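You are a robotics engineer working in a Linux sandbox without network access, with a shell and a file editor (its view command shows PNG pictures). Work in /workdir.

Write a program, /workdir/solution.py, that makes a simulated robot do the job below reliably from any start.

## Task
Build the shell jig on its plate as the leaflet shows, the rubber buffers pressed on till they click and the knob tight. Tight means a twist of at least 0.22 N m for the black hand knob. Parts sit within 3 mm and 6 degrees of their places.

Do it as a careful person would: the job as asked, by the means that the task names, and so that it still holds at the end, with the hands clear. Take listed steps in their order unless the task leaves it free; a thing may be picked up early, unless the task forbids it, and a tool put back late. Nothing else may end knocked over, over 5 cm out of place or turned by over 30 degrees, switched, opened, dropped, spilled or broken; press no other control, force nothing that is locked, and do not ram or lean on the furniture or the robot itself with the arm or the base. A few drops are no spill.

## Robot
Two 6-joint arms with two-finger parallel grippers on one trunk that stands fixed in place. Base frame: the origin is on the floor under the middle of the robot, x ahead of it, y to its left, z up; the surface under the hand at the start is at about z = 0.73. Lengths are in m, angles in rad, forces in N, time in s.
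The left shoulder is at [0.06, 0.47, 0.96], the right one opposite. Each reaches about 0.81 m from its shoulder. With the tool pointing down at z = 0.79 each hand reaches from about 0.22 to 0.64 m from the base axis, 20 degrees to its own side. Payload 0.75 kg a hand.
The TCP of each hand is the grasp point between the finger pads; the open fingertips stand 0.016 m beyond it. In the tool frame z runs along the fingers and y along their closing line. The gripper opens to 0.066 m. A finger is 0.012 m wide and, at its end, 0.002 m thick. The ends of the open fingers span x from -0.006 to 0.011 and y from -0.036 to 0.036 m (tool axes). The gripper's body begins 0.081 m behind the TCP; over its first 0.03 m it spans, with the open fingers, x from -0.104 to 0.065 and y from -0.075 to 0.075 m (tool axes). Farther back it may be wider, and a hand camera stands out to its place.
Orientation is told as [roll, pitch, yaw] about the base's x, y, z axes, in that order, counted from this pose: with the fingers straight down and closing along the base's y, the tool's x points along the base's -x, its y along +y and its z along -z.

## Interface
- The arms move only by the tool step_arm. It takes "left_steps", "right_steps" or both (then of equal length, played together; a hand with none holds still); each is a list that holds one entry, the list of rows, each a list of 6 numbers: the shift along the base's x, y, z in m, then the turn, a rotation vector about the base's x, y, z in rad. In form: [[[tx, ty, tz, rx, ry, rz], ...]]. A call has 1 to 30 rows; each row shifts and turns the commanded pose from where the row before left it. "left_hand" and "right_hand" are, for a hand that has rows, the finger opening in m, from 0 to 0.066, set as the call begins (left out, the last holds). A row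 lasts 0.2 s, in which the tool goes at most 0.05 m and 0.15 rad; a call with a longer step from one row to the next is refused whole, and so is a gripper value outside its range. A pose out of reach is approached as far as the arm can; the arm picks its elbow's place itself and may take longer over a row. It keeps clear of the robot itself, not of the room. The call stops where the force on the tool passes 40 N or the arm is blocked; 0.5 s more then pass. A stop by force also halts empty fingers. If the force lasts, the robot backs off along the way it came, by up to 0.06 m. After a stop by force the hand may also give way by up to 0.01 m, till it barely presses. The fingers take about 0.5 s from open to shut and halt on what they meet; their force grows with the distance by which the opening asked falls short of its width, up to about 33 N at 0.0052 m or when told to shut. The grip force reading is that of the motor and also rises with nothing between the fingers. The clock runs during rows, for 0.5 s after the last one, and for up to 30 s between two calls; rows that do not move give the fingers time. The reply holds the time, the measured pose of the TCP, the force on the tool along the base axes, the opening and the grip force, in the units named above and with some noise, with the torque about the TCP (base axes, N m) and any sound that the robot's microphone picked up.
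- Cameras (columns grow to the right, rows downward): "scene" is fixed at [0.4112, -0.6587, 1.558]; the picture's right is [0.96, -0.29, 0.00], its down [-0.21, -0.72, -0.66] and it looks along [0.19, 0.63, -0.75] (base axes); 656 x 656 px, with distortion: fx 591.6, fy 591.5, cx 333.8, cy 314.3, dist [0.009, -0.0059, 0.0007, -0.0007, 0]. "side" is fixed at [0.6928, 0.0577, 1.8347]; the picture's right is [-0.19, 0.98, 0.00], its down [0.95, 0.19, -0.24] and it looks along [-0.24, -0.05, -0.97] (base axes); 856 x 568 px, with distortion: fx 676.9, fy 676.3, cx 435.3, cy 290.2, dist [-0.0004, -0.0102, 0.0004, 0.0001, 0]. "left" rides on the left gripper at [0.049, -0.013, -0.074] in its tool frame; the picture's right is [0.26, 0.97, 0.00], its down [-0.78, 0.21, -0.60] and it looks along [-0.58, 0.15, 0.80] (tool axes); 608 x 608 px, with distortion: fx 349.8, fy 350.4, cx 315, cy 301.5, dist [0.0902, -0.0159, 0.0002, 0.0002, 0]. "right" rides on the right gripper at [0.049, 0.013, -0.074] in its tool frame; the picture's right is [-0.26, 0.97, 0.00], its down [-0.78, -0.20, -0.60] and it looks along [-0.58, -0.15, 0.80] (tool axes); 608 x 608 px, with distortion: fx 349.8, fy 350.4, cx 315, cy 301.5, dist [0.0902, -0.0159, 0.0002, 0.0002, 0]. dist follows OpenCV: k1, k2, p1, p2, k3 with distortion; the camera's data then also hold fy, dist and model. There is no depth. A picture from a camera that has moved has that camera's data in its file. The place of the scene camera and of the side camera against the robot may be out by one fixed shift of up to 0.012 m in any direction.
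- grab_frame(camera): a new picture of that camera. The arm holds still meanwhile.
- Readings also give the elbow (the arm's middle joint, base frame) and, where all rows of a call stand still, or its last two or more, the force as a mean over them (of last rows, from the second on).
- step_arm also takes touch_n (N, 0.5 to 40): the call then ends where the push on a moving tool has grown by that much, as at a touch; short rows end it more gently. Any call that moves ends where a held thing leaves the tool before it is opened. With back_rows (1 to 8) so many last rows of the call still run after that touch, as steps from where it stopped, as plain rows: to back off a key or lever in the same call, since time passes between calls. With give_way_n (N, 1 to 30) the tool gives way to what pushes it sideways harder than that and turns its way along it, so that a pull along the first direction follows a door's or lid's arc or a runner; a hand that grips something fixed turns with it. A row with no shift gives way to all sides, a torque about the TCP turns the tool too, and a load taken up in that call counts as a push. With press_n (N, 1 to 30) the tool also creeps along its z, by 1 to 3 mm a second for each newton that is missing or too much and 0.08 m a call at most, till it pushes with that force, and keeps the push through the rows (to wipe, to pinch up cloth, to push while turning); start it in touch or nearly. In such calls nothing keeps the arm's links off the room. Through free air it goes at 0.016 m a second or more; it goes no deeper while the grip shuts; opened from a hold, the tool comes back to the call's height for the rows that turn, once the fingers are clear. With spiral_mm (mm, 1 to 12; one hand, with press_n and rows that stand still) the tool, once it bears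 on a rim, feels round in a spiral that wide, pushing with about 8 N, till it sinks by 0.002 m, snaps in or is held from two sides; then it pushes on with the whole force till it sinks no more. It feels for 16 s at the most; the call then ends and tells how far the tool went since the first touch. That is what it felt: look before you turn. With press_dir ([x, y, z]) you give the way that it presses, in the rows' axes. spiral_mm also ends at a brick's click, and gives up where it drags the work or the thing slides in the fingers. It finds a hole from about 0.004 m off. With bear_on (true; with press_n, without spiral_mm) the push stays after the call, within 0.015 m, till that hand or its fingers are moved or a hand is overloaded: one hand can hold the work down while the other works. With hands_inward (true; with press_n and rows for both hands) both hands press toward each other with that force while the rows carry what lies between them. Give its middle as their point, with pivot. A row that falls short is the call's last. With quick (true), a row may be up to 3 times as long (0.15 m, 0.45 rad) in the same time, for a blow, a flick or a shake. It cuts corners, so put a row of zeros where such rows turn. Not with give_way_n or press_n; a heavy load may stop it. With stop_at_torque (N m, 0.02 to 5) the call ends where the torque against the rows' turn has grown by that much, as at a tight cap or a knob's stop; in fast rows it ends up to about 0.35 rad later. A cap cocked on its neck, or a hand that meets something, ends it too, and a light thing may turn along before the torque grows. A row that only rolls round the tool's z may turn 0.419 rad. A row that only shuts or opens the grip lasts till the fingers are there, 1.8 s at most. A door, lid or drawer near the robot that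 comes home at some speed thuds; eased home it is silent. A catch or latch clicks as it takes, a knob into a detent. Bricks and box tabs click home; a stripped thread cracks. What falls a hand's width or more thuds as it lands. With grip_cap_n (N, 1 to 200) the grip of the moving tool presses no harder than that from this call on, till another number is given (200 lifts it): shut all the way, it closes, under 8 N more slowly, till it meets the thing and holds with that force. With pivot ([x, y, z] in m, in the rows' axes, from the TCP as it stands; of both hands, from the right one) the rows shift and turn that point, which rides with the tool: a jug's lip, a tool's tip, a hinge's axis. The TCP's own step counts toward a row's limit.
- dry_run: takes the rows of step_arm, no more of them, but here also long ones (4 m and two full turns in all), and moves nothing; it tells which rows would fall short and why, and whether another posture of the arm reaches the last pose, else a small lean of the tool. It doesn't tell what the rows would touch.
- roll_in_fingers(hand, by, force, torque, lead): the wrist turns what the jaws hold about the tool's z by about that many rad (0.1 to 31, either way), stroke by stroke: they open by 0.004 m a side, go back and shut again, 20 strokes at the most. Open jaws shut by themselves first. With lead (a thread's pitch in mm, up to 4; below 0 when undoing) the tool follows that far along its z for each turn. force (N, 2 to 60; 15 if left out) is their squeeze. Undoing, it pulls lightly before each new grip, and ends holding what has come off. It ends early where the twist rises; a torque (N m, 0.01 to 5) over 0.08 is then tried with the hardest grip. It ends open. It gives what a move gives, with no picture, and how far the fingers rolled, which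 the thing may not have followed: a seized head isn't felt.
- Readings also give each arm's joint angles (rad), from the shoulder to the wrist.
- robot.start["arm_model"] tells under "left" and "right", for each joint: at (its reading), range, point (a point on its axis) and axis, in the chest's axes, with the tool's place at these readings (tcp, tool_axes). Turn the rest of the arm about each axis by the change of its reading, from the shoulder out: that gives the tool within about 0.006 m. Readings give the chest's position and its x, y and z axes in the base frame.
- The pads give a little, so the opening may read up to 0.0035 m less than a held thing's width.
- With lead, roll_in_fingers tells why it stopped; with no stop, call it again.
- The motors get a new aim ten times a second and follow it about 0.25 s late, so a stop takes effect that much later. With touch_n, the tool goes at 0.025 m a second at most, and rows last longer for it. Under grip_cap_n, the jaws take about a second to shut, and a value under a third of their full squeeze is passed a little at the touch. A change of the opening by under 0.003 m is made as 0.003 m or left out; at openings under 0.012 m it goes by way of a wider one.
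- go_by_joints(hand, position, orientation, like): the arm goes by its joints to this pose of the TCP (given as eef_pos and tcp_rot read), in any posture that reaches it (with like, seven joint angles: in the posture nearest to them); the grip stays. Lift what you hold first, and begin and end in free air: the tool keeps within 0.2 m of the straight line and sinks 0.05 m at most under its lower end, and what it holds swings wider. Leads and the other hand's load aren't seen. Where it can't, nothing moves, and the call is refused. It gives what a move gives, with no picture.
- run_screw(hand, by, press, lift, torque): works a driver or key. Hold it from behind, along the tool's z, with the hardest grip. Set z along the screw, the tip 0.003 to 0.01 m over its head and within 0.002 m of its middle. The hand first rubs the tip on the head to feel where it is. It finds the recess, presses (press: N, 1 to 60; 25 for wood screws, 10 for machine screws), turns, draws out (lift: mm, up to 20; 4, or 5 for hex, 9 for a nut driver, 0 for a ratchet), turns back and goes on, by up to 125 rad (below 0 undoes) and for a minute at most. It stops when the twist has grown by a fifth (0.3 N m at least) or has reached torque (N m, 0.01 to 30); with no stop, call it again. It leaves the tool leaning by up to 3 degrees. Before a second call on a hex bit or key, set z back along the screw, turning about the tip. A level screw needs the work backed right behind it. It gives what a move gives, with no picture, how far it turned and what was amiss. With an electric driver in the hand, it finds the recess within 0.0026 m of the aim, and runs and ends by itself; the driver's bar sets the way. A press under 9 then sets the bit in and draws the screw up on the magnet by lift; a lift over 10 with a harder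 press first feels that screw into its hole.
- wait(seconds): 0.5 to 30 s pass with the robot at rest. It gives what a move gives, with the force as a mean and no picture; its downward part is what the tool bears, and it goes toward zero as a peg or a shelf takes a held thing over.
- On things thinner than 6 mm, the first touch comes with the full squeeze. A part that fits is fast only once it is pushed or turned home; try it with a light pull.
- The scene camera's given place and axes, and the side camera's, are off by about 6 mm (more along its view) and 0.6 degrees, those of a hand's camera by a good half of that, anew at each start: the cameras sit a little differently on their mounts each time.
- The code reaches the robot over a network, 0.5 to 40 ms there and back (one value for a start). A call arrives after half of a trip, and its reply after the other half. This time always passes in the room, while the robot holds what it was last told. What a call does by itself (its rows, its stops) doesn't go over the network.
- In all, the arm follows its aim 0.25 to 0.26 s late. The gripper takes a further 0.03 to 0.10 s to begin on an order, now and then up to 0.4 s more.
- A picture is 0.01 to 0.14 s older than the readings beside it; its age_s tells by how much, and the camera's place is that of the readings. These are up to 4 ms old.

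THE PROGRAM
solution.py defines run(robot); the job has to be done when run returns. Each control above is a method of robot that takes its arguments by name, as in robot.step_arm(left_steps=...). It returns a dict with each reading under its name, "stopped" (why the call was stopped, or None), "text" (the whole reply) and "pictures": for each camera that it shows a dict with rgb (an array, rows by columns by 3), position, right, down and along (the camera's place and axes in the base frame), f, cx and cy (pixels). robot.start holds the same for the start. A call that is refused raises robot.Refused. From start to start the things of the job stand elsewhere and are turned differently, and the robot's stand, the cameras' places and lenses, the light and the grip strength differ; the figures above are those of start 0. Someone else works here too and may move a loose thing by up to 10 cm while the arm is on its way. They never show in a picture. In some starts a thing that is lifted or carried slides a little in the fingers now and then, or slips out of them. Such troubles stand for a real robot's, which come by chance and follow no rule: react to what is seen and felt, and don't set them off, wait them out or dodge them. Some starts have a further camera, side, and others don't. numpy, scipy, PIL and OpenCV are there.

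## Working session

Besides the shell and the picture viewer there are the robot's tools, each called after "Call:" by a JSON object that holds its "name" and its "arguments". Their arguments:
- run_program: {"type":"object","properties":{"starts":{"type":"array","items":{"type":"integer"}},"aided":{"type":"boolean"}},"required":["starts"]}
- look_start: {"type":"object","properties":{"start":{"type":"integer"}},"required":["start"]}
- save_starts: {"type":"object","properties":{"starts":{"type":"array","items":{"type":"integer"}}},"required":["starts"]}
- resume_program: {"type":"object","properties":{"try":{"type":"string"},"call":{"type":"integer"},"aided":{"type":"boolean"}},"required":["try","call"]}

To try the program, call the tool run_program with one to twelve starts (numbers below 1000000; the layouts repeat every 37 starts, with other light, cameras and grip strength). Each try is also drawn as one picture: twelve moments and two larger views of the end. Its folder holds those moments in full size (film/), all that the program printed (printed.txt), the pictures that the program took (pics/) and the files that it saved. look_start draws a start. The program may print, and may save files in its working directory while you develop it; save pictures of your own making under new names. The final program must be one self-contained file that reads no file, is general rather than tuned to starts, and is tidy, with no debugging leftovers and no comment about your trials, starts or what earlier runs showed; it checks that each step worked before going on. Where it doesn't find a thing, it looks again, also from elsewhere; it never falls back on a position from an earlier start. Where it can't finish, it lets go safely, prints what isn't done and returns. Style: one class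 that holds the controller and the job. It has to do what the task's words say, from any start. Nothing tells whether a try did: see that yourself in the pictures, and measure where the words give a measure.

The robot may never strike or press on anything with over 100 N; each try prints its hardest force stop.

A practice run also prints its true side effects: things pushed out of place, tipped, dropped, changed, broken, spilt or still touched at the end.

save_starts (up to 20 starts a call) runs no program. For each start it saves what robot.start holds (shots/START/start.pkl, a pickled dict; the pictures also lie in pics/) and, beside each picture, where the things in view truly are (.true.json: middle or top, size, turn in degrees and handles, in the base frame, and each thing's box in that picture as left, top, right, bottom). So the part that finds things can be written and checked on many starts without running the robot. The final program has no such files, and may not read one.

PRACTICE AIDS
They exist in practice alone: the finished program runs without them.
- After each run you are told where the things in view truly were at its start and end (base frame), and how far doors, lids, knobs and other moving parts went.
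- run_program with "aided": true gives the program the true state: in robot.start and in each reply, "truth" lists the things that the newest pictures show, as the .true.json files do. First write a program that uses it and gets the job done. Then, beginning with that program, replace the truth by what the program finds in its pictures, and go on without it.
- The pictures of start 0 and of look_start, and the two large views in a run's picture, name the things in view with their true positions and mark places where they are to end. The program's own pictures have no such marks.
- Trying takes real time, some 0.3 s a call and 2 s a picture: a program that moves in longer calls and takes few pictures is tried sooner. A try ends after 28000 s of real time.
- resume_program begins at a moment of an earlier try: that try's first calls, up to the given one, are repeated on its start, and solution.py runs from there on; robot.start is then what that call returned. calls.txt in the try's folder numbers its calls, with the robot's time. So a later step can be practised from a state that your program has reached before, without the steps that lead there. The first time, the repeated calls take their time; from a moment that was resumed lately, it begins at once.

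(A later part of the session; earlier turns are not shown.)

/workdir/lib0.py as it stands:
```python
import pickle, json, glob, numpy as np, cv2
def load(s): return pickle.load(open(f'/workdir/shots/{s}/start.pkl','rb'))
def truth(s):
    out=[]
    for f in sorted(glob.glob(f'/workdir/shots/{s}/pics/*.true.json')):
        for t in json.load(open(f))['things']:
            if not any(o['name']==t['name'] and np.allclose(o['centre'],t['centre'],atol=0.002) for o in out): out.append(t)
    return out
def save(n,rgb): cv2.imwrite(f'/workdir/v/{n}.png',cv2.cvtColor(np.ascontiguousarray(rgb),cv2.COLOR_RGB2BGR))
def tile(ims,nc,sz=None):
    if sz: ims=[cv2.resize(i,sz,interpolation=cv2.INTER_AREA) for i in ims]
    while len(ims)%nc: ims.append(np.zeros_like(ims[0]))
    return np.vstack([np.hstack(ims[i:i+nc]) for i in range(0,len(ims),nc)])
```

```bash
cd /workdir; python3 -c "
from lib0 import *
for s in range(40):
    T=truth(s)
    d=load(s)
    print('---',s,list(d['pictures']),len(T))
    ribs=[t for t in T if 'rib' in t['name']]
    print('  ribs',[(t['name'][:2]+t['name'][2],)+tuple(t['centre'][:2])+(t['yaw'],t['foot_top_z'][0]) for t in sorted(ribs,key=lambda t:t['centre'][1])][::4])
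    print('  ',' | '.join('%s %.3f %.3f %.3f y%d t%d'%(t['name'].split()[-1][:4],*t['centre'],t['yaw'],t['tilt']) for t in T if 'rib' not in t['name'] and (t['tilt']>0 or abs(t['foot_top_z'][0]-0.742)>0.001)))
"
```

```text
--- 0 ['scene', 'right', 'left', 'side'] 16
  ribs [('low', 0.51, 0.246, 0.0, 0.742), ('lon', 0.51, 0.418, 0.0, 0.742)]
   buff 0.521 -0.393 0.740 y179 t86 | buff 0.401 -0.386 0.740 y180 t90 | buff 0.596 -0.304 0.752 y-67 t1
--- 1 ['scene', 'right', 'left', 'side'] 16
  ribs [('low', 0.46, 0.246, 0.0, 0.742), ('lon', 0.46, 0.418, 0.0, 0.742)]
   buff 0.356 -0.415 0.738 y158 t180 | knob 0.452 -0.389 0.743 y39 t11
--- 2 ['scene', 'right', 'left', 'side'] 16
  ribs [('low', 0.51, 0.296, 0.0, 0.742), ('lon', 0.51, 0.468, 0.0, 0.742)]
   post 0.642 -0.335 0.750 y-169 t0
--- 3 ['scene', 'right', 'left', 'side'] 16
  ribs [('low', 0.51, 0.246, 0.0, 0.742), ('lon', 0.51, 0.418, 0.0, 0.742)]
   post 0.625 -0.240 0.764 y-90 t0 | buff 0.498 -0.386 0.738 y-90 t0
--- 4 ['scene', 'right', 'left', 'side'] 16
  ribs [('low', 0.51, 0.246, 0.0, 0.742), ('lon', 0.51, 0.418, 0.0, 0.742)]
   pin 0.642 -0.351 0.762 y-141 t8 | buff 0.558 -0.385 0.739 y-121 t0
--- 5 ['scene', 'right', 'left', 'side'] 16
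  ribs [('low', 0.46, 0.246, 0.0, 0.742), ('lon', 0.46, 0.418, 0.0, 0.742)]
   
--- 6 ['scene', 'right', 'left', 'side'] 16
  ribs [('low', 0.51, 0.246, 0.0, 0.742), ('lon', 0.51, 0.418, 0.0, 0.742)]
   
--- 7 ['scene', 'right', 'left', 'side'] 16
  ribs [('low', 0.51, 0.246, 0.0, 0.742), ('lon', 0.51, 0.418, 0.0, 0.742)]
   pin 0.517 -0.385 0.749 y-176 t0
--- 8 ['scene', 'right', 'left', 'side'] 16
  ribs [('low', 0.51, 0.246, 0.0, 0.742), ('lon', 0.51, 0.418, 0.0, 0.742)]
   buff 0.552 -0.408 0.738 y40 t180
--- 9 ['scene', 'right', 'left', 'side'] 16
  ribs [('low', 0.51, 0.246, 0.0, 0.742), ('lon', 0.51, 0.418, 0.0, 0.742)]
   post 0.643 -0.413 0.740 y0 t90 | buff 0.312 -0.265 0.738 y-72 t180 | buff 0.314 -0.010 0.738 y-82 t180
--- 10 ['scene', 'right', 'left', 'side'] 16
  ribs [('low', 0.41, 0.296, 0.0, 0.742), ('lon', 0.41, 0.468, 0.0, 0.742)]
   post 0.369 -0.368 0.740 y-160 t90 | buff 0.416 -0.338 0.738 y140 t0 | buff 0.307 -0.348 0.740 y177 t90
--- 11 ['scene', 'right', 'left', 'side'] 16
  ribs [('low', 0.51, 0.246, 0.0, 0.742), ('lon', 0.51, 0.418, 0.0, 0.742)]
   pin 0.675 -0.318 0.740 y-91 t112 | buff 0.424 -0.391 0.740 y12 t86
--- 12 ['scene', 'right', 'left', 'side'] 16
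  ribs [('low', 0.51, 0.246, 0.0, 0.742), ('lon', 0.51, 0.418, 0.0, 0.742)]
   pin 0.593 -0.382 0.749 y-113 t0 | stra 0.444 -0.386 0.745 y-130 t15 | knob 0.531 -0.388 0.743 y2 t11
--- 13 ['scene', 'right', 'left', 'side'] 16
  ribs [('low', 0.51, 0.246, 0.0, 0.742), ('lon', 0.51, 0.418, 0.0, 0.742)]
   stra 0.453 -0.378 0.747 y-46 t19
--- 14 ['scene', 'right', 'left', 'side'] 16
  ribs [('low', 0.51, 0.296, 0.0, 0.742), ('lon', 0.51, 0.468, 0.0, 0.742)]
   post 0.610 -0.140 0.757 y-109 t55
--- 15 ['scene', 'right', 'left', 'side'] 16
  ribs [('low', 0.51, 0.246, 0.0, 0.742), ('lon', 0.51, 0.418, 0.0, 0.742)]
   slee 0.323 -0.358 0.738 y-88 t90 | buff 0.613 -0.389 0.738 y-115 t0 | buff 0.415 -0.395 0.740 y-13 t90
--- 16 ['scene', 'right', 'left', 'side'] 16
  ribs [('low', 0.51, 0.246, 0.0, 0.742), ('lon', 0.51, 0.418, 0.0, 0.742)]
   slee 0.321 -0.025 0.738 y88 t90 | buff 0.311 -0.193 0.738 y24 t180 | buff 0.456 -0.421 0.740 y-8 t90
--- 17 ['scene', 'right', 'left', 'side'] 16
  ribs [('low', 0.46, 0.346, 0.0, 0.742), ('lon', 0.46, 0.518, 0.0, 0.742)]
   buff 0.559 -0.294 0.740 y2 t86
--- 18 ['scene', 'right', 'left', 'side'] 16
  ribs [('low', 0.51, 0.246, 0.0, 0.742), ('lon', 0.51, 0.418, 0.0, 0.742)]
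   post 0.587 -0.417 0.740 y-179 t90
--- 19 ['scene', 'right', 'left', 'side'] 16
  ribs [('low', 0.41, 0.346, 0.0, 0.742), ('lon', 0.41, 0.518, 0.0, 0.742)]
   buff 0.372 -0.288 0.738 y136 t0
--- 20 ['scene', 'right', 'left', 'side'] 16
  ribs [('low', 0.41, 0.246, 0.0, 0.742), ('lon', 0.41, 0.418, 0.0, 0.742)]
   
--- 21 ['scene', 'right', 'left', 'side'] 16
  ribs [('low', 0.51, 0.246, 0.0, 0.742), ('lon', 0.51, 0.418, 0.0, 0.742)]
   
--- 22 ['scene', 'right', 'left', 'side'] 16
  ribs [('low', 0.41, 0.296, 0.0, 0.742), ('lon', 0.41, 0.468, 0.0, 0.742)]
   post 0.433 -0.370 0.740 y179 t90 | buff 0.369 -0.350 0.738 y-170 t180
--- 23 ['scene', 'right', 'left', 'side'] 16
  ribs [('low', 0.46, 0.346, 0.0, 0.742), ('lon', 0.46, 0.518, 0.0, 0.742)]
   buff 0.395 -0.302 0.738 y78 t180 | buff 0.261 -0.118 0.738 y114 t180
--- 24 ['scene', 'right', 'left', 'side'] 16
  ribs [('low', 0.41, 0.246, 0.0, 0.742), ('lon', 0.41, 0.418, 0.0, 0.742)]
   post 0.463 -0.388 0.750 y-86 t0 | buff 0.571 0.005 0.738 y-87 t0
--- 25 ['scene', 'right', 'left', 'side'] 16
  ribs [('low', 0.51, 0.246, 0.0, 0.742), ('lon', 0.51, 0.418, 0.0, 0.742)]
   buff 0.546 -0.403 0.738 y98 t180 | buff 0.328 -0.073 0.740 y90 t90
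--- 26 ['scene', 'right', 'left', 'side'] 16
  ribs [('low', 0.51, 0.246, 0.0, 0.742), ('lon', 0.51, 0.418, 0.0, 0.742)]
   buff 0.473 -0.423 0.740 y9 t86
--- 27 ['scene', 'right', 'left', 'side'] 16
  ribs [('low', 0.51, 0.346, 0.0, 0.742), ('lon', 0.51, 0.518, 0.0, 0.742)]
   pin 0.633 -0.282 0.749 y-134 t0 | buff 0.588 -0.303 0.738 y-67 t180
--- 28 ['scene', 'right', 'left', 'side'] 16
  ribs [('low', 0.41, 0.246, 0.0, 0.742), ('lon', 0.41, 0.418, 0.0, 0.742)]
   pin 0.439 -0.411 0.737 y177 t90 | buff 0.294 -0.402 0.738 y80 t180 | buff 0.490 -0.387 0.738 y8 t0
--- 29 ['scene', 'right', 'left', 'side'] 16
  ribs [('low', 0.46, 0.346, 0.0, 0.742), ('lon', 0.46, 0.518, 0.0, 0.742)]
   stra 0.394 -0.289 0.745 y71 t13 | buff 0.511 -0.286 0.738 y2 t0
--- 30 ['scene', 'right', 'left', 'side'] 16
  ribs [('low', 0.41, 0.246, 0.0, 0.742), ('lon', 0.41, 0.418, 0.0, 0.742)]
   pin 0.574 -0.236 0.740 y-59 t112 | slee 0.581 0.020 0.738 y90 t90
--- 31 ['scene', 'right', 'left', 'side'] 16
  ribs [('low', 0.51, 0.296, 0.0, 0.742), ('lon', 0.51, 0.468, 0.0, 0.742)]
   pin 0.543 -0.337 0.749 y-5 t0 | buff 0.431 -0.337 0.738 y-179 t0 | buff 0.357 -0.352 0.738 y-96 t180
--- 32 ['scene', 'right', 'left', 'side'] 16
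  ribs [('low', 0.46, 0.346, 0.0, 0.742), ('lon', 0.46, 0.518, 0.0, 0.742)]
   buff 0.441 -0.318 0.740 y-30 t87
--- 33 ['scene', 'right', 'left', 'side'] 16
  ribs [('low', 0.41, 0.246, 0.0, 0.742), ('lon', 0.41, 0.418, 0.0, 0.742)]
   buff 0.382 -0.392 0.740 y-1 t86
--- 34 ['scene', 'right', 'left', 'side'] 16
  ribs [('low', 0.41, 0.346, 0.0, 0.742), ('lon', 0.41, 0.518, 0.0, 0.742)]
   pin 0.569 0.082 0.749 y-126 t0 | buff 0.483 -0.294 0.740 y16 t90 | buff 0.415 -0.321 0.740 y-149 t86
--- 35 ['scene', 'right', 'left', 'side'] 16
  ribs [('low', 0.51, 0.246, 0.0, 0.742), ('lon', 0.51, 0.418, 0.0, 0.742)]
   buff 0.446 -0.385 0.742 y16 t67 | buff 0.636 -0.401 0.738 y143 t180
--- 36 ['scene', 'right', 'left', 'side'] 16
  ribs [('low', 0.41, 0.246, 0.0, 0.742), ('lon', 0.41, 0.418, 0.0, 0.742)]
   post 0.525 -0.240 0.764 y-90 t0 | buff 0.423 -0.398 0.740 y-158 t86
--- 37 ['scene', 'right', 'left', 'side'] 16
  ribs [('low', 0.51, 0.246, 0.0, 0.742), ('lon', 0.51, 0.418, 0.0, 0.742)]
   buff 0.521 -0.394 0.740 y179 t86 | buff 0.401 -0.386 0.740 y180 t90 | buff 0.596 -0.305 0.752 y-67 t1
--- 38 ['scene', 'right', 'left', 'side'] 16
  ribs [('low', 0.46, 0.246, 0.0, 0.742), ('lon', 0.46, 0.418, 0.0, 0.742)]
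   buff 0.356 -0.415 0.738 y158 t180 | knob 0.452 -0.389 0.743 y39 t11
--- 39 ['scene', 'right', 'left', 'side'] 16
  ribs [('low', 0.51, 0.296, 0.0, 0.742), ('lon', 0.51, 0.468, 0.0, 0.742)]
   post 0.642 -0.335 0.750 y-169 t0
```

```bash
cd /workdir; cat > base.py <<'E'
import numpy as np, pickle, time
from scipy.spatial.transform import Rotation as Rot
R0=np.diag([-1.,1,-1])
def rpy2R(r): return Rot.from_euler('xyz',r).as_matrix()@R0
class B:
    def __init__(s,robot):
        s.r=robot; s.last=robot.start; s.n=0; s.log=[]
    def pos(s,h): return np.array(s.last[h+'_eef_pos'])
    def R(s,h): return rpy2R(s.last[h+'_tcp_rot'])
    def step(s,h,rows,grip=None,**k):
        a={h+'_steps':[[[float(x) for x in r] for r in rows]]}
        if grip is not None: a[h+'_hand']=grip
        s.last=s.r.step_arm(**a,**k); return s.last
    def rel(s,h,d,w=(0,0,0),v=0.04,grip=None,still=0,**k):
        d=np.array(d,float);w=np.array(w,float)
        n=int(max(1,np.ceil(np.linalg.norm(d)/v),np.ceil(np.linalg.norm(w)/0.13)))
        rows=[list(d/n)+list(w/n)]*n+[[0]*6]*still
        while rows:
            r=s.step(h,rows[:30],grip,**k); rows=rows[30:]
        return r
    def go(s,h,p,rpy=None,**k):
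        w=np.zeros(3) if rpy is None else Rot.from_matrix(rpy2R(rpy)@s.R(h).T).as_rotvec()
        return s.rel(h,np.array(p)-s.pos(h),w,**k)
    def show(s,h,t=''):
        l=s.last
        print(t,'t',l['time_s'],l[h+'_eef_pos'],l[h+'_tcp_rot'],'F',l[h+'_contact_force'],'M',l[h+'_moment'],l[h+'_finger_gap'],l[h+'_gripper_force'],l['stopped'],list(l.get('pictures',{})))
    def snap(s,c,name=None):
        r=s.r.grab_frame(camera=c)
        p=r['pictures'][c]
        d=dict(p); d['read']={k:v for k,v in s.last.items() if k not in('pictures',)}
        if name: pickle.dump(d,open(name+'.pkl','wb'))
        return r
E
cat base.py > solution.py; cat >> solution.py <<'E'
def run(robot):
    b=B(robot)
    r=b.rel('right',[0.05,0,0]); print(r['text']); print(r.keys())
    b.show('right')
    b.rel('right',[0,0,0]); b.show('right','zero')
    b.rel('right',[0,0,0]); b.show('right','zero')
    for i in range(6):
        b.rel('right',[0.001,0,0]); b.show('right','1mm')
    for i in range(6):
        b.rel('right',[-0.001,0,0]); b.show('right','-1mm')
    r=b.snap('right'); print(r['text'], r.keys())
    for i,(p,o) in enumerate([([0.62,-0.17,0.98],[0,-0.25,0]),([0.70,-0.12,0.96],[0,-0.3,0]),([0.70,-0.25,0.96],[0,-0.3,0]),([0.68,-0.12,0.88],[0,-0.3,0]),([0.68,-0.25,0.88],[0,-0.3,0])]):
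        b.go('right',p,o); b.show('right'); b.snap('right','l%d'%i)
E
```

```text
(no output)
```

Call:
{"name": "run_program", "arguments": {"starts": [0], "aided": true}}

```text
start 0: the program ran to its end; ended at 17 s after 26 calls; force stops 0; side effects: none; picture: runs/004_start0/film.png
truly, at the start (base frame, m): long rib middle [0.51, 0.418, 0.812], turned 0.0 degrees; long rib middle [0.51, 0.375, 0.812], turned 0.0 degrees; low cross rib middle [0.51, 0.332, 0.8], turned 0.0 degrees; tall cross rib middle [0.51, 0.289, 0.809], turned 0.0 degrees; low cross rib middle [0.51, 0.246, 0.8], turned 0.0 degrees; stop post middle [0.359, -0.191, 0.762], turned -9.0 degrees; heel pin middle [0.369, -0.122, 0.761], turned -128.0 degrees; brass sleeve middle [0.445, -0.306, 0.751], turned 33.0 degrees; clamp strap middle [0.369, -0.005, 0.748], turned 98.0 degrees; rubber buffer middle [0.521, -0.393, 0.74], turned 179.0 degrees; rubber buffer middle [0.356, -0.341, 0.75], turned -5.0 degrees; rubber buffer middle [0.401, -0.386, 0.74], turned 180.0 degrees; rubber buffer middle [0.554, -0.294, 0.75], turned 164.0 degrees; rubber buffer middle [0.4, -0.274, 0.75], turned 18.0 degrees; rubber buffer middle [0.596, -0.304, 0.752], turned -67.0 degrees; black hand knob middle [0.571, -0.218, 0.754], turned 136.0 degrees
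truly, at the end (base frame, m): long rib middle [0.51, 0.418, 0.812], turned 0.0 degrees; long rib middle [0.51, 0.375, 0.812], turned 0.0 degrees; low cross rib middle [0.51, 0.332, 0.8], turned 0.0 degrees; tall cross rib middle [0.51, 0.289, 0.809], turned 0.0 degrees; low cross rib middle [0.51, 0.246, 0.8], turned 0.0 degrees; stop post middle [0.359, -0.191, 0.762], turned -9.0 degrees; heel pin middle [0.369, -0.122, 0.761], turned -128.0 degrees; brass sleeve middle [0.445, -0.306, 0.751], turned 33.0 degrees; clamp strap middle [0.369, -0.005, 0.748], turned 98.0 degrees; rubber buffer middle [0.521, -0.393, 0.74], turned 179.0 degrees; rubber buffer middle [0.356, -0.341, 0.75], turned -5.0 degrees; rubber buffer middle [0.401, -0.386, 0.74], turned 180.0 degrees; rubber buffer middle [0.554, -0.294, 0.75], turned 164.0 degrees; rubber buffer middle [0.4, -0.274, 0.75], turned 18.0 degrees; rubber buffer middle [0.596, -0.304, 0.752], turned -67.0 degrees; black hand knob middle [0.571, -0.218, 0.754], turned 136.0 degrees
's z of", 'chest position', 'chest axes', 'truth', 'pictures'])
 t 1.0 [0.3549, -0.1754, 1.072] [-0.009, 0.008, 0.002] F [-8.5, -8.7, -6.0] M [0.19, -0.14, -0.02] 0.066 0.1 None []
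zero t 1.8 [0.3552, -0.1751, 1.0724] [-0.009, 0.008, 0.002] F [-9.9, -8.8, -7.4] M [0.18, -0.22, -0.02] 0.066 0.0 None []
zero t 2.5 [0.3553, -0.1751, 1.0725] [-0.009, 0.008, 0.002] F [-7.6, -8.4, -6.2] M [0.21, -0.19, -0.03] 0.066 0.1 None []
1mm t 3.2 [0.3552, -0.1748, 1.0727] [-0.009, 0.008, 0.003] F [-7.5, -7.3, -5.6] M [0.1, -0.11, 0.04] 0.066 0.1 None []
1mm t 4.0 [0.3565, -0.1741, 1.0721] [-0.009, 0.008, 0.005] F [-9.2, -8.7, -6.5] M [0.22, -0.2, -0.02] 0.066 0.1 None []
1mm t 4.7 [0.3575, -0.1749, 1.0727] [-0.009, 0.008, 0.005] F [-9.6, -9.3, -7.4] M [0.19, -0.18, 0.0] 0.066 0.0 None []
1mm t 5.5 [0.3582, -0.1748, 1.0724] [-0.009, 0.008, 0.005] F [-9.1, -8.0, -6.4] M [0.15, -0.13, -0.03] 0.066 0.0 None []
1mm t 6.2 [0.3594, -0.1753, 1.0723] [-0.01, 0.008, 0.005] F [-8.7, -8.9, -6.4] M [0.13, -0.07, -0.01] 0.066 0.0 None []
1mm t 6.9 [0.3601, -0.1744, 1.0715] [-0.01, 0.01, 0.005] F [-8.5, -9.3, -6.8] M [0.14, -0.09, 0.0] 0.066 0.1 None []
-1mm t 7.7 [0.3602, -0.1743, 1.0716] [-0.01, 0.01, 0.005] F [-8.0, -7.6, -5.8] M [0.13, -0.11, -0.04] 0.066 0.0 None []
-1mm t 8.4 [0.3602, -0.1743, 1.0717] [-0.01, 0.008, 0.005] F [-6.5, -5.5, -3.9] M [0.08, -0.06, 0.04] 0.066 0.1 None []
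-1mm t 9.2 [0.3602, -0.1743, 1.0717] [-0.01, 0.008, 0.005] F [0.4, 0.6, 0.7] M [0.04, 0.05, 0.02] 0.066 0.1 None []
-1mm t 9.9 [0.3602, -0.1743, 1.0717] [-0.01, 0.008, 0.005] F [3.1, 2.8, 3.7] M [-0.03, 0.09, -0.01] 0.066 0.0 None []
-1mm t 10.6 [0.3596, -0.1739, 1.0715] [-0.01, 0.01, 0.005] F [6.1, 5.5, 5.3] M [-0.13, 0.13, 0.01] 0.066 0.1 None []
-1mm t 11.4 [0.3594, -0.1739, 1.0714] [-0.01, 0.01, 0.003] F [7.4, 6.2, 4.6] M [0.02, 0.0, 0.04] 0.066 0.1 None []
taken dict_keys(['stopped', 'text', 'taken', 'truth', 'pictures'])
 t 13.2 [0.5747, -0.1711, 0.9941] [0.002, -0.206, 0.005] F [-9.3, -5.7, -0.7] M [0.2, -0.06, 0.06] 0.066 0.1 None []
 t 14.1 [0.574, -0.1714, 0.987] [-0.009, -0.189, 0.007] F [-3.7, -2.0, -0.2] M [-0.09, 0.29, 0.02] 0.066 0.0 None []
 t 14.9 [0.5853, -0.1787, 0.9771] [-0.007, -0.199, 0.003] F [2.1, 1.8, -6.2] M [-0.13, 0.23, -0.02] 0.066 0.1 None []
 t 15.6 [0.5857, -0.1784, 0.9772] [-0.005, -0.201, 0.004] F [0.7, -0.2, -2.3] M [0.11, 0.0, -0.01] 0.066 0.1 None []
 t 17.1 [0.6719, -0.253, 0.8826] [0.005, -0.293, -0.004] F [-1.1, 0.8, 1.1] M [-0.17, 0.19, -0.06] 0.066 0.0 None []
```

```bash
cd /workdir; ls -R runs/004_start0 | head -60; head -c 3000 runs/004_start0/printed.txt; head -5 runs/004_start0/calls.txt
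```

```text
runs/004_start0:
calls.txt
film
film.png
l0.pkl
l1.pkl
l2.pkl
l3.pkl
l4.pkl
pics
printed.txt
solution.py

runs/004_start0/film:
00_0s.png
01_0s.png
02_5s.png
03_5s.png
04_5s.png
05_11s.png
06_11s.png
07_16s.png
08_16s.png
09_16s.png
10_17s.png
11_17s.png

runs/004_start0/pics:
000_left.json
000_left.png
000_right.json
000_right.png
000_scene.json
000_scene.png
000_side.json
000_side.png
018_right.json
018_right.png
020_right.json
020_right.png
022_right.json
022_right.png
024_right.json
024_right.png
027_right.json
027_right.png
029_right.json
029_right.png
time_s: 1.0
left_eef_pos: [0.3397, 0.0953, 0.9829]
left_tcp_rot: [0.014, 0.009, -0.003]
left_contact_force: [-1.7, 2.2, -2.0]
left_moment: [-0.27, -0.06, -0.01]
left_finger_gap: 0.066
left_gripper_force: 0.0
left_joint angles: [0.93, 0.401, 0.0, 1.269, -0.002, 1.487, 0.927]
left_elbow: [0.1631, 0.3321, 1.213]
right_eef_pos: [0.3549, -0.1754, 1.072]
right_tcp_rot: [-0.009, 0.008, 0.002]
right_contact_force: [-8.5, -8.7, -6.0]
right_moment: [0.19, -0.14, -0.02]
right_finger_gap: 0.066
right_gripper_force: 0.1
right_joint angles: [0.785, 0.211, 0.0, 1.257, 0.0, 1.688, 0.782]
right_elbow: [0.1462, -0.3839, 1.241]
right joints allow a turn about the tool's z of: [2.269, -3.84]
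chest position: [0.0001, 0.0001, 0.9599]
chest axes: [[1.0, 0.0, 0.0], [0.0, 1.0, 0.0], [0.0, 0.0, 1.0]]
dict_keys(['stopped', 'text', 'time_s', 'left_eef_pos', 'left_tcp_rot', 'left_contact_force', 'left_moment', 'left_finger_gap', 'left_gripper_force', 'left_joint angles', 'left_elbow', 'right_eef_pos', 'right_tcp_rot', 'right_contact_force', 'right_moment', 'right_finger_gap', 'right_gripper_force', 'right_joint angles', 'right_elbow', "right joints allow a turn about the tool's z of", 'chest position', 'chest axes', 'truth', 'pictures'])
 t 1.0 [0.3549, -0.1754, 1.072] [-0.009, 0.008, 0.002] F [-8.5, -8.7, -6.0] M [0.19, -0.14, -0.02] 0.066 0.1 None []
zero t 1.8 [0.3552, -0.1751, 1.0724] [-0.009, 0.008, 0.002] F [-9.9, -8.8, -7.4] M [0.18, -0.22, -0.02] 0.066 0.0 None []
zero t 2.5 [0.3553, -0.1751, 1.0725] [-0.009, 0.008, 0.002] F [-7.6, -8.4, -6.2] M [0.21, -0.19, -0.03] 0.066 0.1 None []
1mm t 3.2 [0.3552, -0.1748, 1.0727] [-0.009, 0.008, 0.003] F [-7.5, -7.3, -5.6] M [0.1, -0.11, 0.04] 0.066 0.1 None []
1mm t 4.0 [0.3565, -0.1741, 1.0721] [-0.009, 0.008, 0.005] F [-9.2, -8.7, -6.5] M [0.22, -0.2, -0.02] 0.066 0.1 None []
1mm t 4.7 [0.3575, -0.1749, 1.0727] [-0.009, 0.008, 0.005] F [-9.6, -9.3, -7.4] M [0.19, -0.18, 0.0] 0.066 0.0 None []
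1mm t 5.5 [0.3582, -0.1748, 1.0724] [-0.009, 0.008, 0.005] F [-9.1, -8.0, -6.4] M [0.15, -0.13, -0.03] 0.066 0.0 None []
1mm t 6.2 [0.3594, -0.1753, 1.0723] [-0.01, 0.008, 0.005] F [-8.7, -8.9, -6.4] M [0.13, -0.07, -0.01] 0.066 0.0 None []
1mm t 6.9 [0.3601, -0.1744, 1.0715] [-0.01, 0.01, 0.005] F [-8.5, -9.3, -6.8] M [0.14, -0.09, 0.0] 0.066 0.1 None []
-1mm t 7.7 [0.3602, -0.1743, 1.0716] [-0.01, 0.01, 0.005] F [-8.0, -7.6, -5.8] M [0.13, -0.11, -0.04] 0.066 0.0 None []
-1mm t 8.4 [0.3602, -0.1743, 1.0717] [-0.01, 0.008, 0.005] F [-6.5, -5.5, -3.9] M [0.08, -0.06, 0.04] 0.066 0.1 None []
-1mm t 9.2 [0.3602, -0.1743, 1.0717] [-0.01, 0.008, 0.005] F [0.4, 0.6, 0.7] M [0.04, 0.05, 0.02] 0.066 0.1 None []
-1mm t 9.9 [0.3602, -0.1743, 1.0717] [-0.01, 0.008, 0.005] F [3.1, 2.8, 3.7] M [-0.03, 0.09, -0.01] 0.066 0.0 None []
-1mm t 10.6 [0.3596, -0.1739, 1.0715] [-0.01, 0.01, 0.005] F [6.1, 5.5, 5.3] M [-0.13, 0.13, 0.01] 0.066 0.1 None []
-1mm t 11.4 [0.3594, -0.1739, 1.0714] [-0.01, 0.01, 0.003] F [7.4, 6.2, 4.6] M [0.02, 0.0, 0.04] 0.066 1 1.0 s step_arm
2 1.8 s step_arm
3 2.5 s step_arm
4 3.2 s step_arm
5 4.0 s step_arm
```

View /workdir/runs/004_start0/pics/027_right.png

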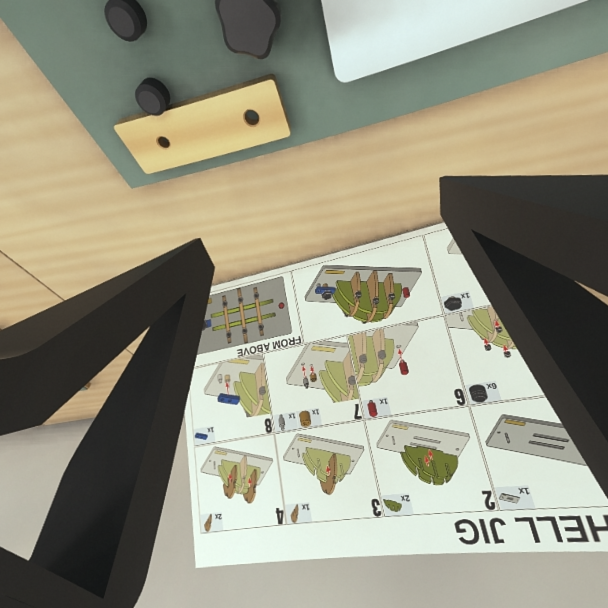

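View /workdir/runs/004_start0/pics/029_right.png

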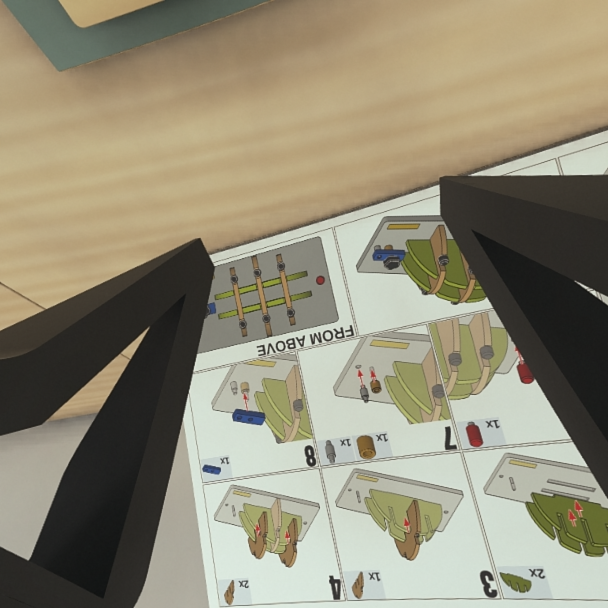

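```bash
cd /workdir; cat >> lib0.py <<'E'
def K(p): return np.array([[p['f'],0,p['cx']],[0,p.get('fy',p['f']),p['cy']],[0,0,1]])
def Rc(p):
    R=np.array([p['right'],p['down'],p['along']]).T
    u,_,vt=np.linalg.svd(R); return u@vt
def ray(p,uv):
    x=cv2.undistortPoints(np.array(uv,float).reshape(-1,1,2),K(p),np.array(p['dist'],float)).reshape(-1,2)
    return (Rc(p)@np.c_[x,np.ones(len(x))].T).T
def onz(p,uv,z):
    d=ray(p,uv); o=np.array(p['position']); return o+d*((z-o[2])/d[:,2])[:,None]
def proj(p,X):
    X=(np.array(X,float).reshape(-1,3)-p['position'])@Rc(p)
    return cv2.projectPoints(X,np.zeros(3),np.zeros(3),K(p),np.array(p['dist'],float))[0].reshape(-1,2)
def tri(ps,uvs):
    A=np.zeros((3,3));b=np.zeros(3)
    for p,uv in zip(ps,uvs):
        d=ray(p,uv)[0]; d/=np.linalg.norm(d); M=np.eye(3)-np.outer(d,d); A+=M; b+=M@p['position']
    return np.linalg.solve(A,b)
def pk(f): return pickle.load(open(f,'rb'))
E
python3 -c "
from lib0 import *
P=load(0)['pictures']
print(onz(P['scene'],[[422,311],[562,518]],0.73))
print(tri([P['scene'],P['right']],[[526,177],[563,597]]))
print(tri([P['scene'],P['right']],[[422,311],[496,368]]))
print(tri([P['scene'],P['right']],[[562,518],[265,407]]))
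print(onz(P['side'],[[115,473],[381,505]],0.73))
"
```

```text
[[ 0.78213645  0.00363596  0.73      ]
 [ 0.82253332 -0.42300103  0.73      ]]
[0.93739095 0.0114407  0.97933689]
[0.79580977 0.02802562 0.69889901]
[ 0.83635903 -0.41688904  0.68467483]
[[ 0.80898837 -0.43432633  0.73      ]
 [ 0.77574401 -0.01235822  0.73      ]]
```

```bash
cd /workdir; cat base.py > solution.py; cat >> solution.py <<'E'
def run(robot):
    b=B(robot)
    b.go('right',[0.55,-0.2,1.0],[0,-0.8,0])
    i=0
    for x,z,ys in [(0.83,0.93,[-0.06,-0.16,-0.26,-0.36]),(0.785,0.85,[-0.36,-0.26,-0.16,-0.06]),(0.745,0.79,[-0.06,-0.16,-0.26,-0.36])]:
        for y in ys:
            for k in range(2): b.go('right',[x-0.1*(y+0.0)-0.01,y,z],[0,-0.85,0.25])
            b.show('right'); b.snap('right','l%d'%i); i+=1
E
```

```text
(no output)
```

Call:
{"name": "run_program", "arguments": {"starts": [0]}}

```text
start 0: the program ran to its end; ended at 26 s after 37 calls; force stops 3, the hardest at 40 N; side effects: none; picture: runs/005_start0/film.png
truly, at the start (base frame, m): long rib middle [0.51, 0.418, 0.812], turned 0.0 degrees; long rib middle [0.51, 0.375, 0.812], turned 0.0 degrees; low cross rib middle [0.51, 0.332, 0.8], turned 0.0 degrees; tall cross rib middle [0.51, 0.289, 0.809], turned 0.0 degrees; low cross rib middle [0.51, 0.246, 0.8], turned 0.0 degrees; stop post middle [0.359, -0.191, 0.762], turned -9.0 degrees; heel pin middle [0.369, -0.122, 0.761], turned -128.0 degrees; brass sleeve middle [0.445, -0.306, 0.751], turned 33.0 degrees; clamp strap middle [0.369, -0.005, 0.748], turned 98.0 degrees; rubber buffer middle [0.521, -0.393, 0.74], turned 179.0 degrees; rubber buffer middle [0.356, -0.341, 0.75], turned -5.0 degrees; rubber buffer middle [0.401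, -0.386, 0.74], turned 180.0 degrees; rubber buffer middle [0.554, -0.294, 0.75], turned 164.0 degrees; rubber buffer middle [0.4, -0.274, 0.75], turned 18.0 degrees; rubber buffer middle [0.596, -0.304, 0.752], turned -67.0 degrees; black hand knob middle [0.571, -0.218, 0.754], turned 136.0 degrees
truly, at the end (base frame, m): long rib middle [0.51, 0.418, 0.812], turned 0.0 degrees; long rib middle [0.51, 0.375, 0.812], turned 0.0 degrees; low cross rib middle [0.51, 0.332, 0.8], turned 0.0 degrees; tall cross rib middle [0.51, 0.289, 0.809], turned 0.0 degrees; low cross rib middle [0.51, 0.246, 0.8], turned 0.0 degrees; stop post middle [0.359, -0.191, 0.762], turned -9.0 degrees; heel pin middle [0.369, -0.122, 0.761], turned -128.0 degrees; brass sleeve middle [0.445, -0.306, 0.751], turned 33.0 degrees; clamp strap middle [0.369, -0.005, 0.748], turned 98.0 degrees; rubber buffer middle [0.521, -0.393, 0.74], turned 179.0 degrees; rubber buffer middle [0.356, -0.341, 0.75], turned -5.0 degrees; rubber buffer middle [0.401, -0.386, 0.74], turned 180.0 degrees; rubber buffer middle [0.554, -0.294, 0.75], turned 164.0 degrees; rubber buffer middle [0.4, -0.274, 0.75], turned 18.0 degrees; rubber buffer middle [0.596, -0.304, 0.752], turned -67.0 degrees; black hand knob middle [0.571, -0.218, 0.754], turned 136.0 degrees
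 t 4.6 [0.6993, -0.1251, 0.9533] [-0.002, -0.819, 0.145] F [-5.8, -5.6, 0.7] M [-0.06, -0.06, 0.03] 0.066 0.0 None []
 t 6.1 [0.7023, -0.1274, 0.9442] [-0.004, -0.815, 0.148] F [1.7, 2.3, -1.9] M [-0.19, 0.15, -0.13] 0.066 0.1 None []
 t 7.7 [0.7119, -0.1399, 0.9389] [0.001, -0.812, 0.155] F [2.3, 3.0, -4.2] M [-0.21, 0.21, -0.11] 0.066 0.1 None []
 t 9.6 [0.7447, -0.1951, 0.9355] [0.009, -0.82, 0.176] F [1.9, 1.3, -3.1] M [-0.09, 0.01, -0.01] 0.066 0.0 None []
 t 12.7 [0.8101, -0.3556, 0.918] [-0.005, -0.927, 0.244] F [-8.8, -1.1, 0.8] M [-0.09, -0.28, -0.05] 0.066 0.1 stopped in row 2 (right hand): the force on the tool passed its limit at 40 N (the readings are from after the stop); the commanded pose is now the measured one []
 t 14.4 [0.8043, -0.3155, 0.9096] [-0.01, -0.928, 0.253] F [-8.9, -2.6, 8.8] M [0.01, 0.24, 0.0] 0.066 0.0 None []
 t 16.1 [0.7999, -0.2959, 0.9] [-0.011, -0.923, 0.257] F [-7.0, -3.0, 8.3] M [0.05, 0.26, 0.01] 0.066 0.0 None []
 t 18.1 [0.7945, -0.2768, 0.8972] [-0.008, -0.918, 0.251] F [13.6, 3.7, -0.3] M [-0.11, 0.25, 0.0] 0.066 0.0 stopped in row 2 (right hand): the force on the tool passed its limit at 40 N (the readings are from after the stop); the commanded pose is now the measured one []
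 t 19.9 [0.7797, -0.219, 0.8997] [0.0, -0.948, 0.248] F [-30.2, -13.1, 9.5] M [0.19, -0.18, 0.06] 0.066 0.1 None []
 t 21.7 [0.7665, -0.2012, 0.8552] [-0.004, -0.904, 0.246] F [-6.5, -2.6, 7.6] M [0.02, 0.3, -0.04] 0.066 0.0 None []
 t 23.6 [0.7579, -0.2598, 0.7805] [-0.004, -0.836, 0.255] F [0.8, 1.4, -6.8] M [0.03, -0.27, 0.04] 0.066 0.0 None []
 t 25.5 [0.7698, -0.3573, 0.7902] [0.002, -0.85, 0.253] F [24.4, 1.1, -9.1] M [-0.01, 0.23, 0.07] 0.066 0.0 None []
```

View /workdir/runs/005_start0/film.png

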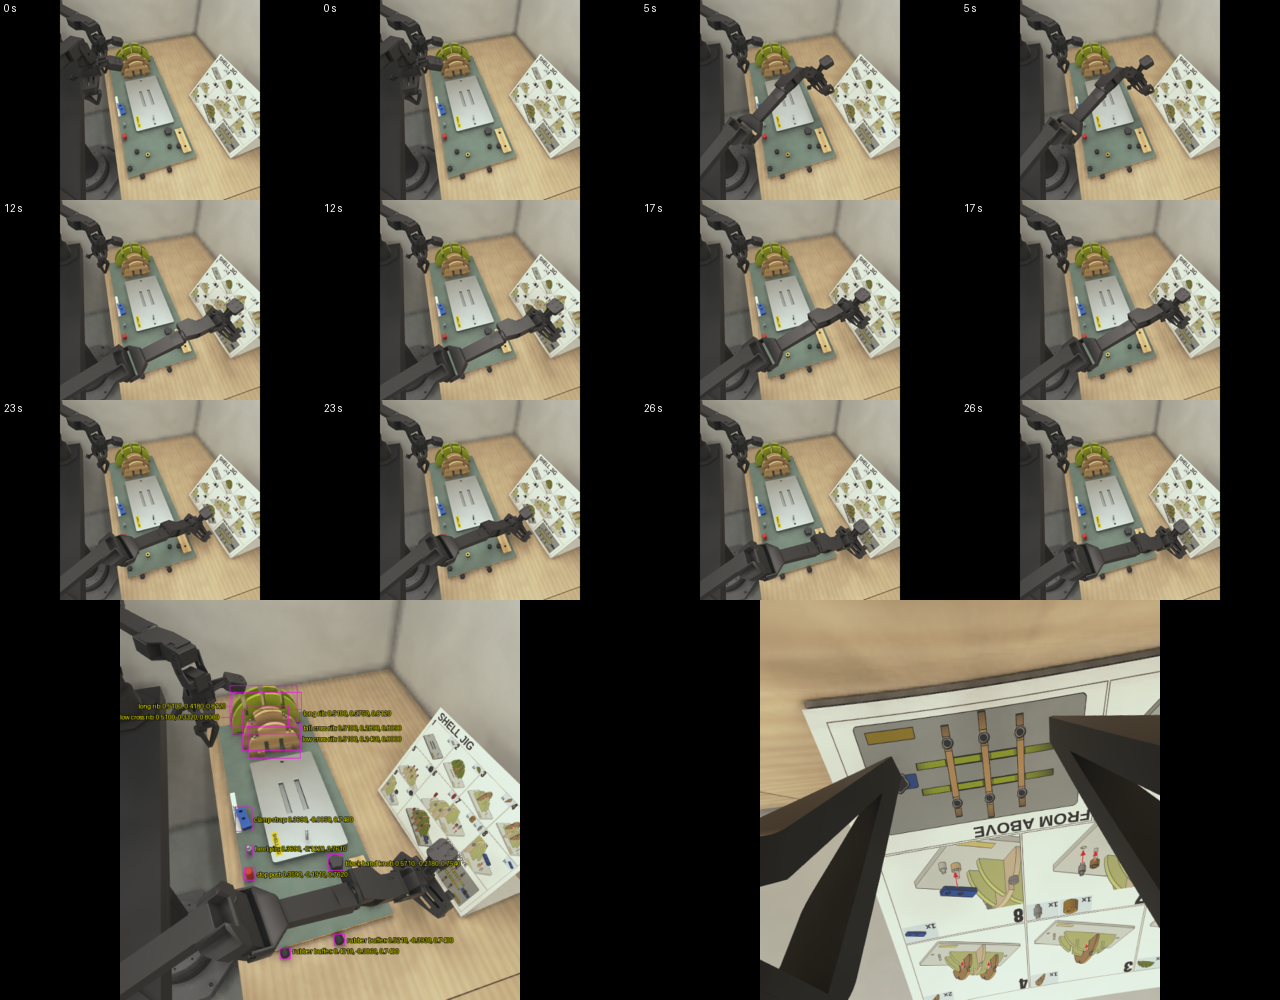

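```bash
cd /workdir; python3 -c "
from lib0 import *
ims=[pk(f'runs/005_start0/l{i}.pkl')['rgb'][::-1,::-1] for i in [0,2,3,5,8,9]]
save('a',tile(ims,3))
"
```

```text
(no output)
```

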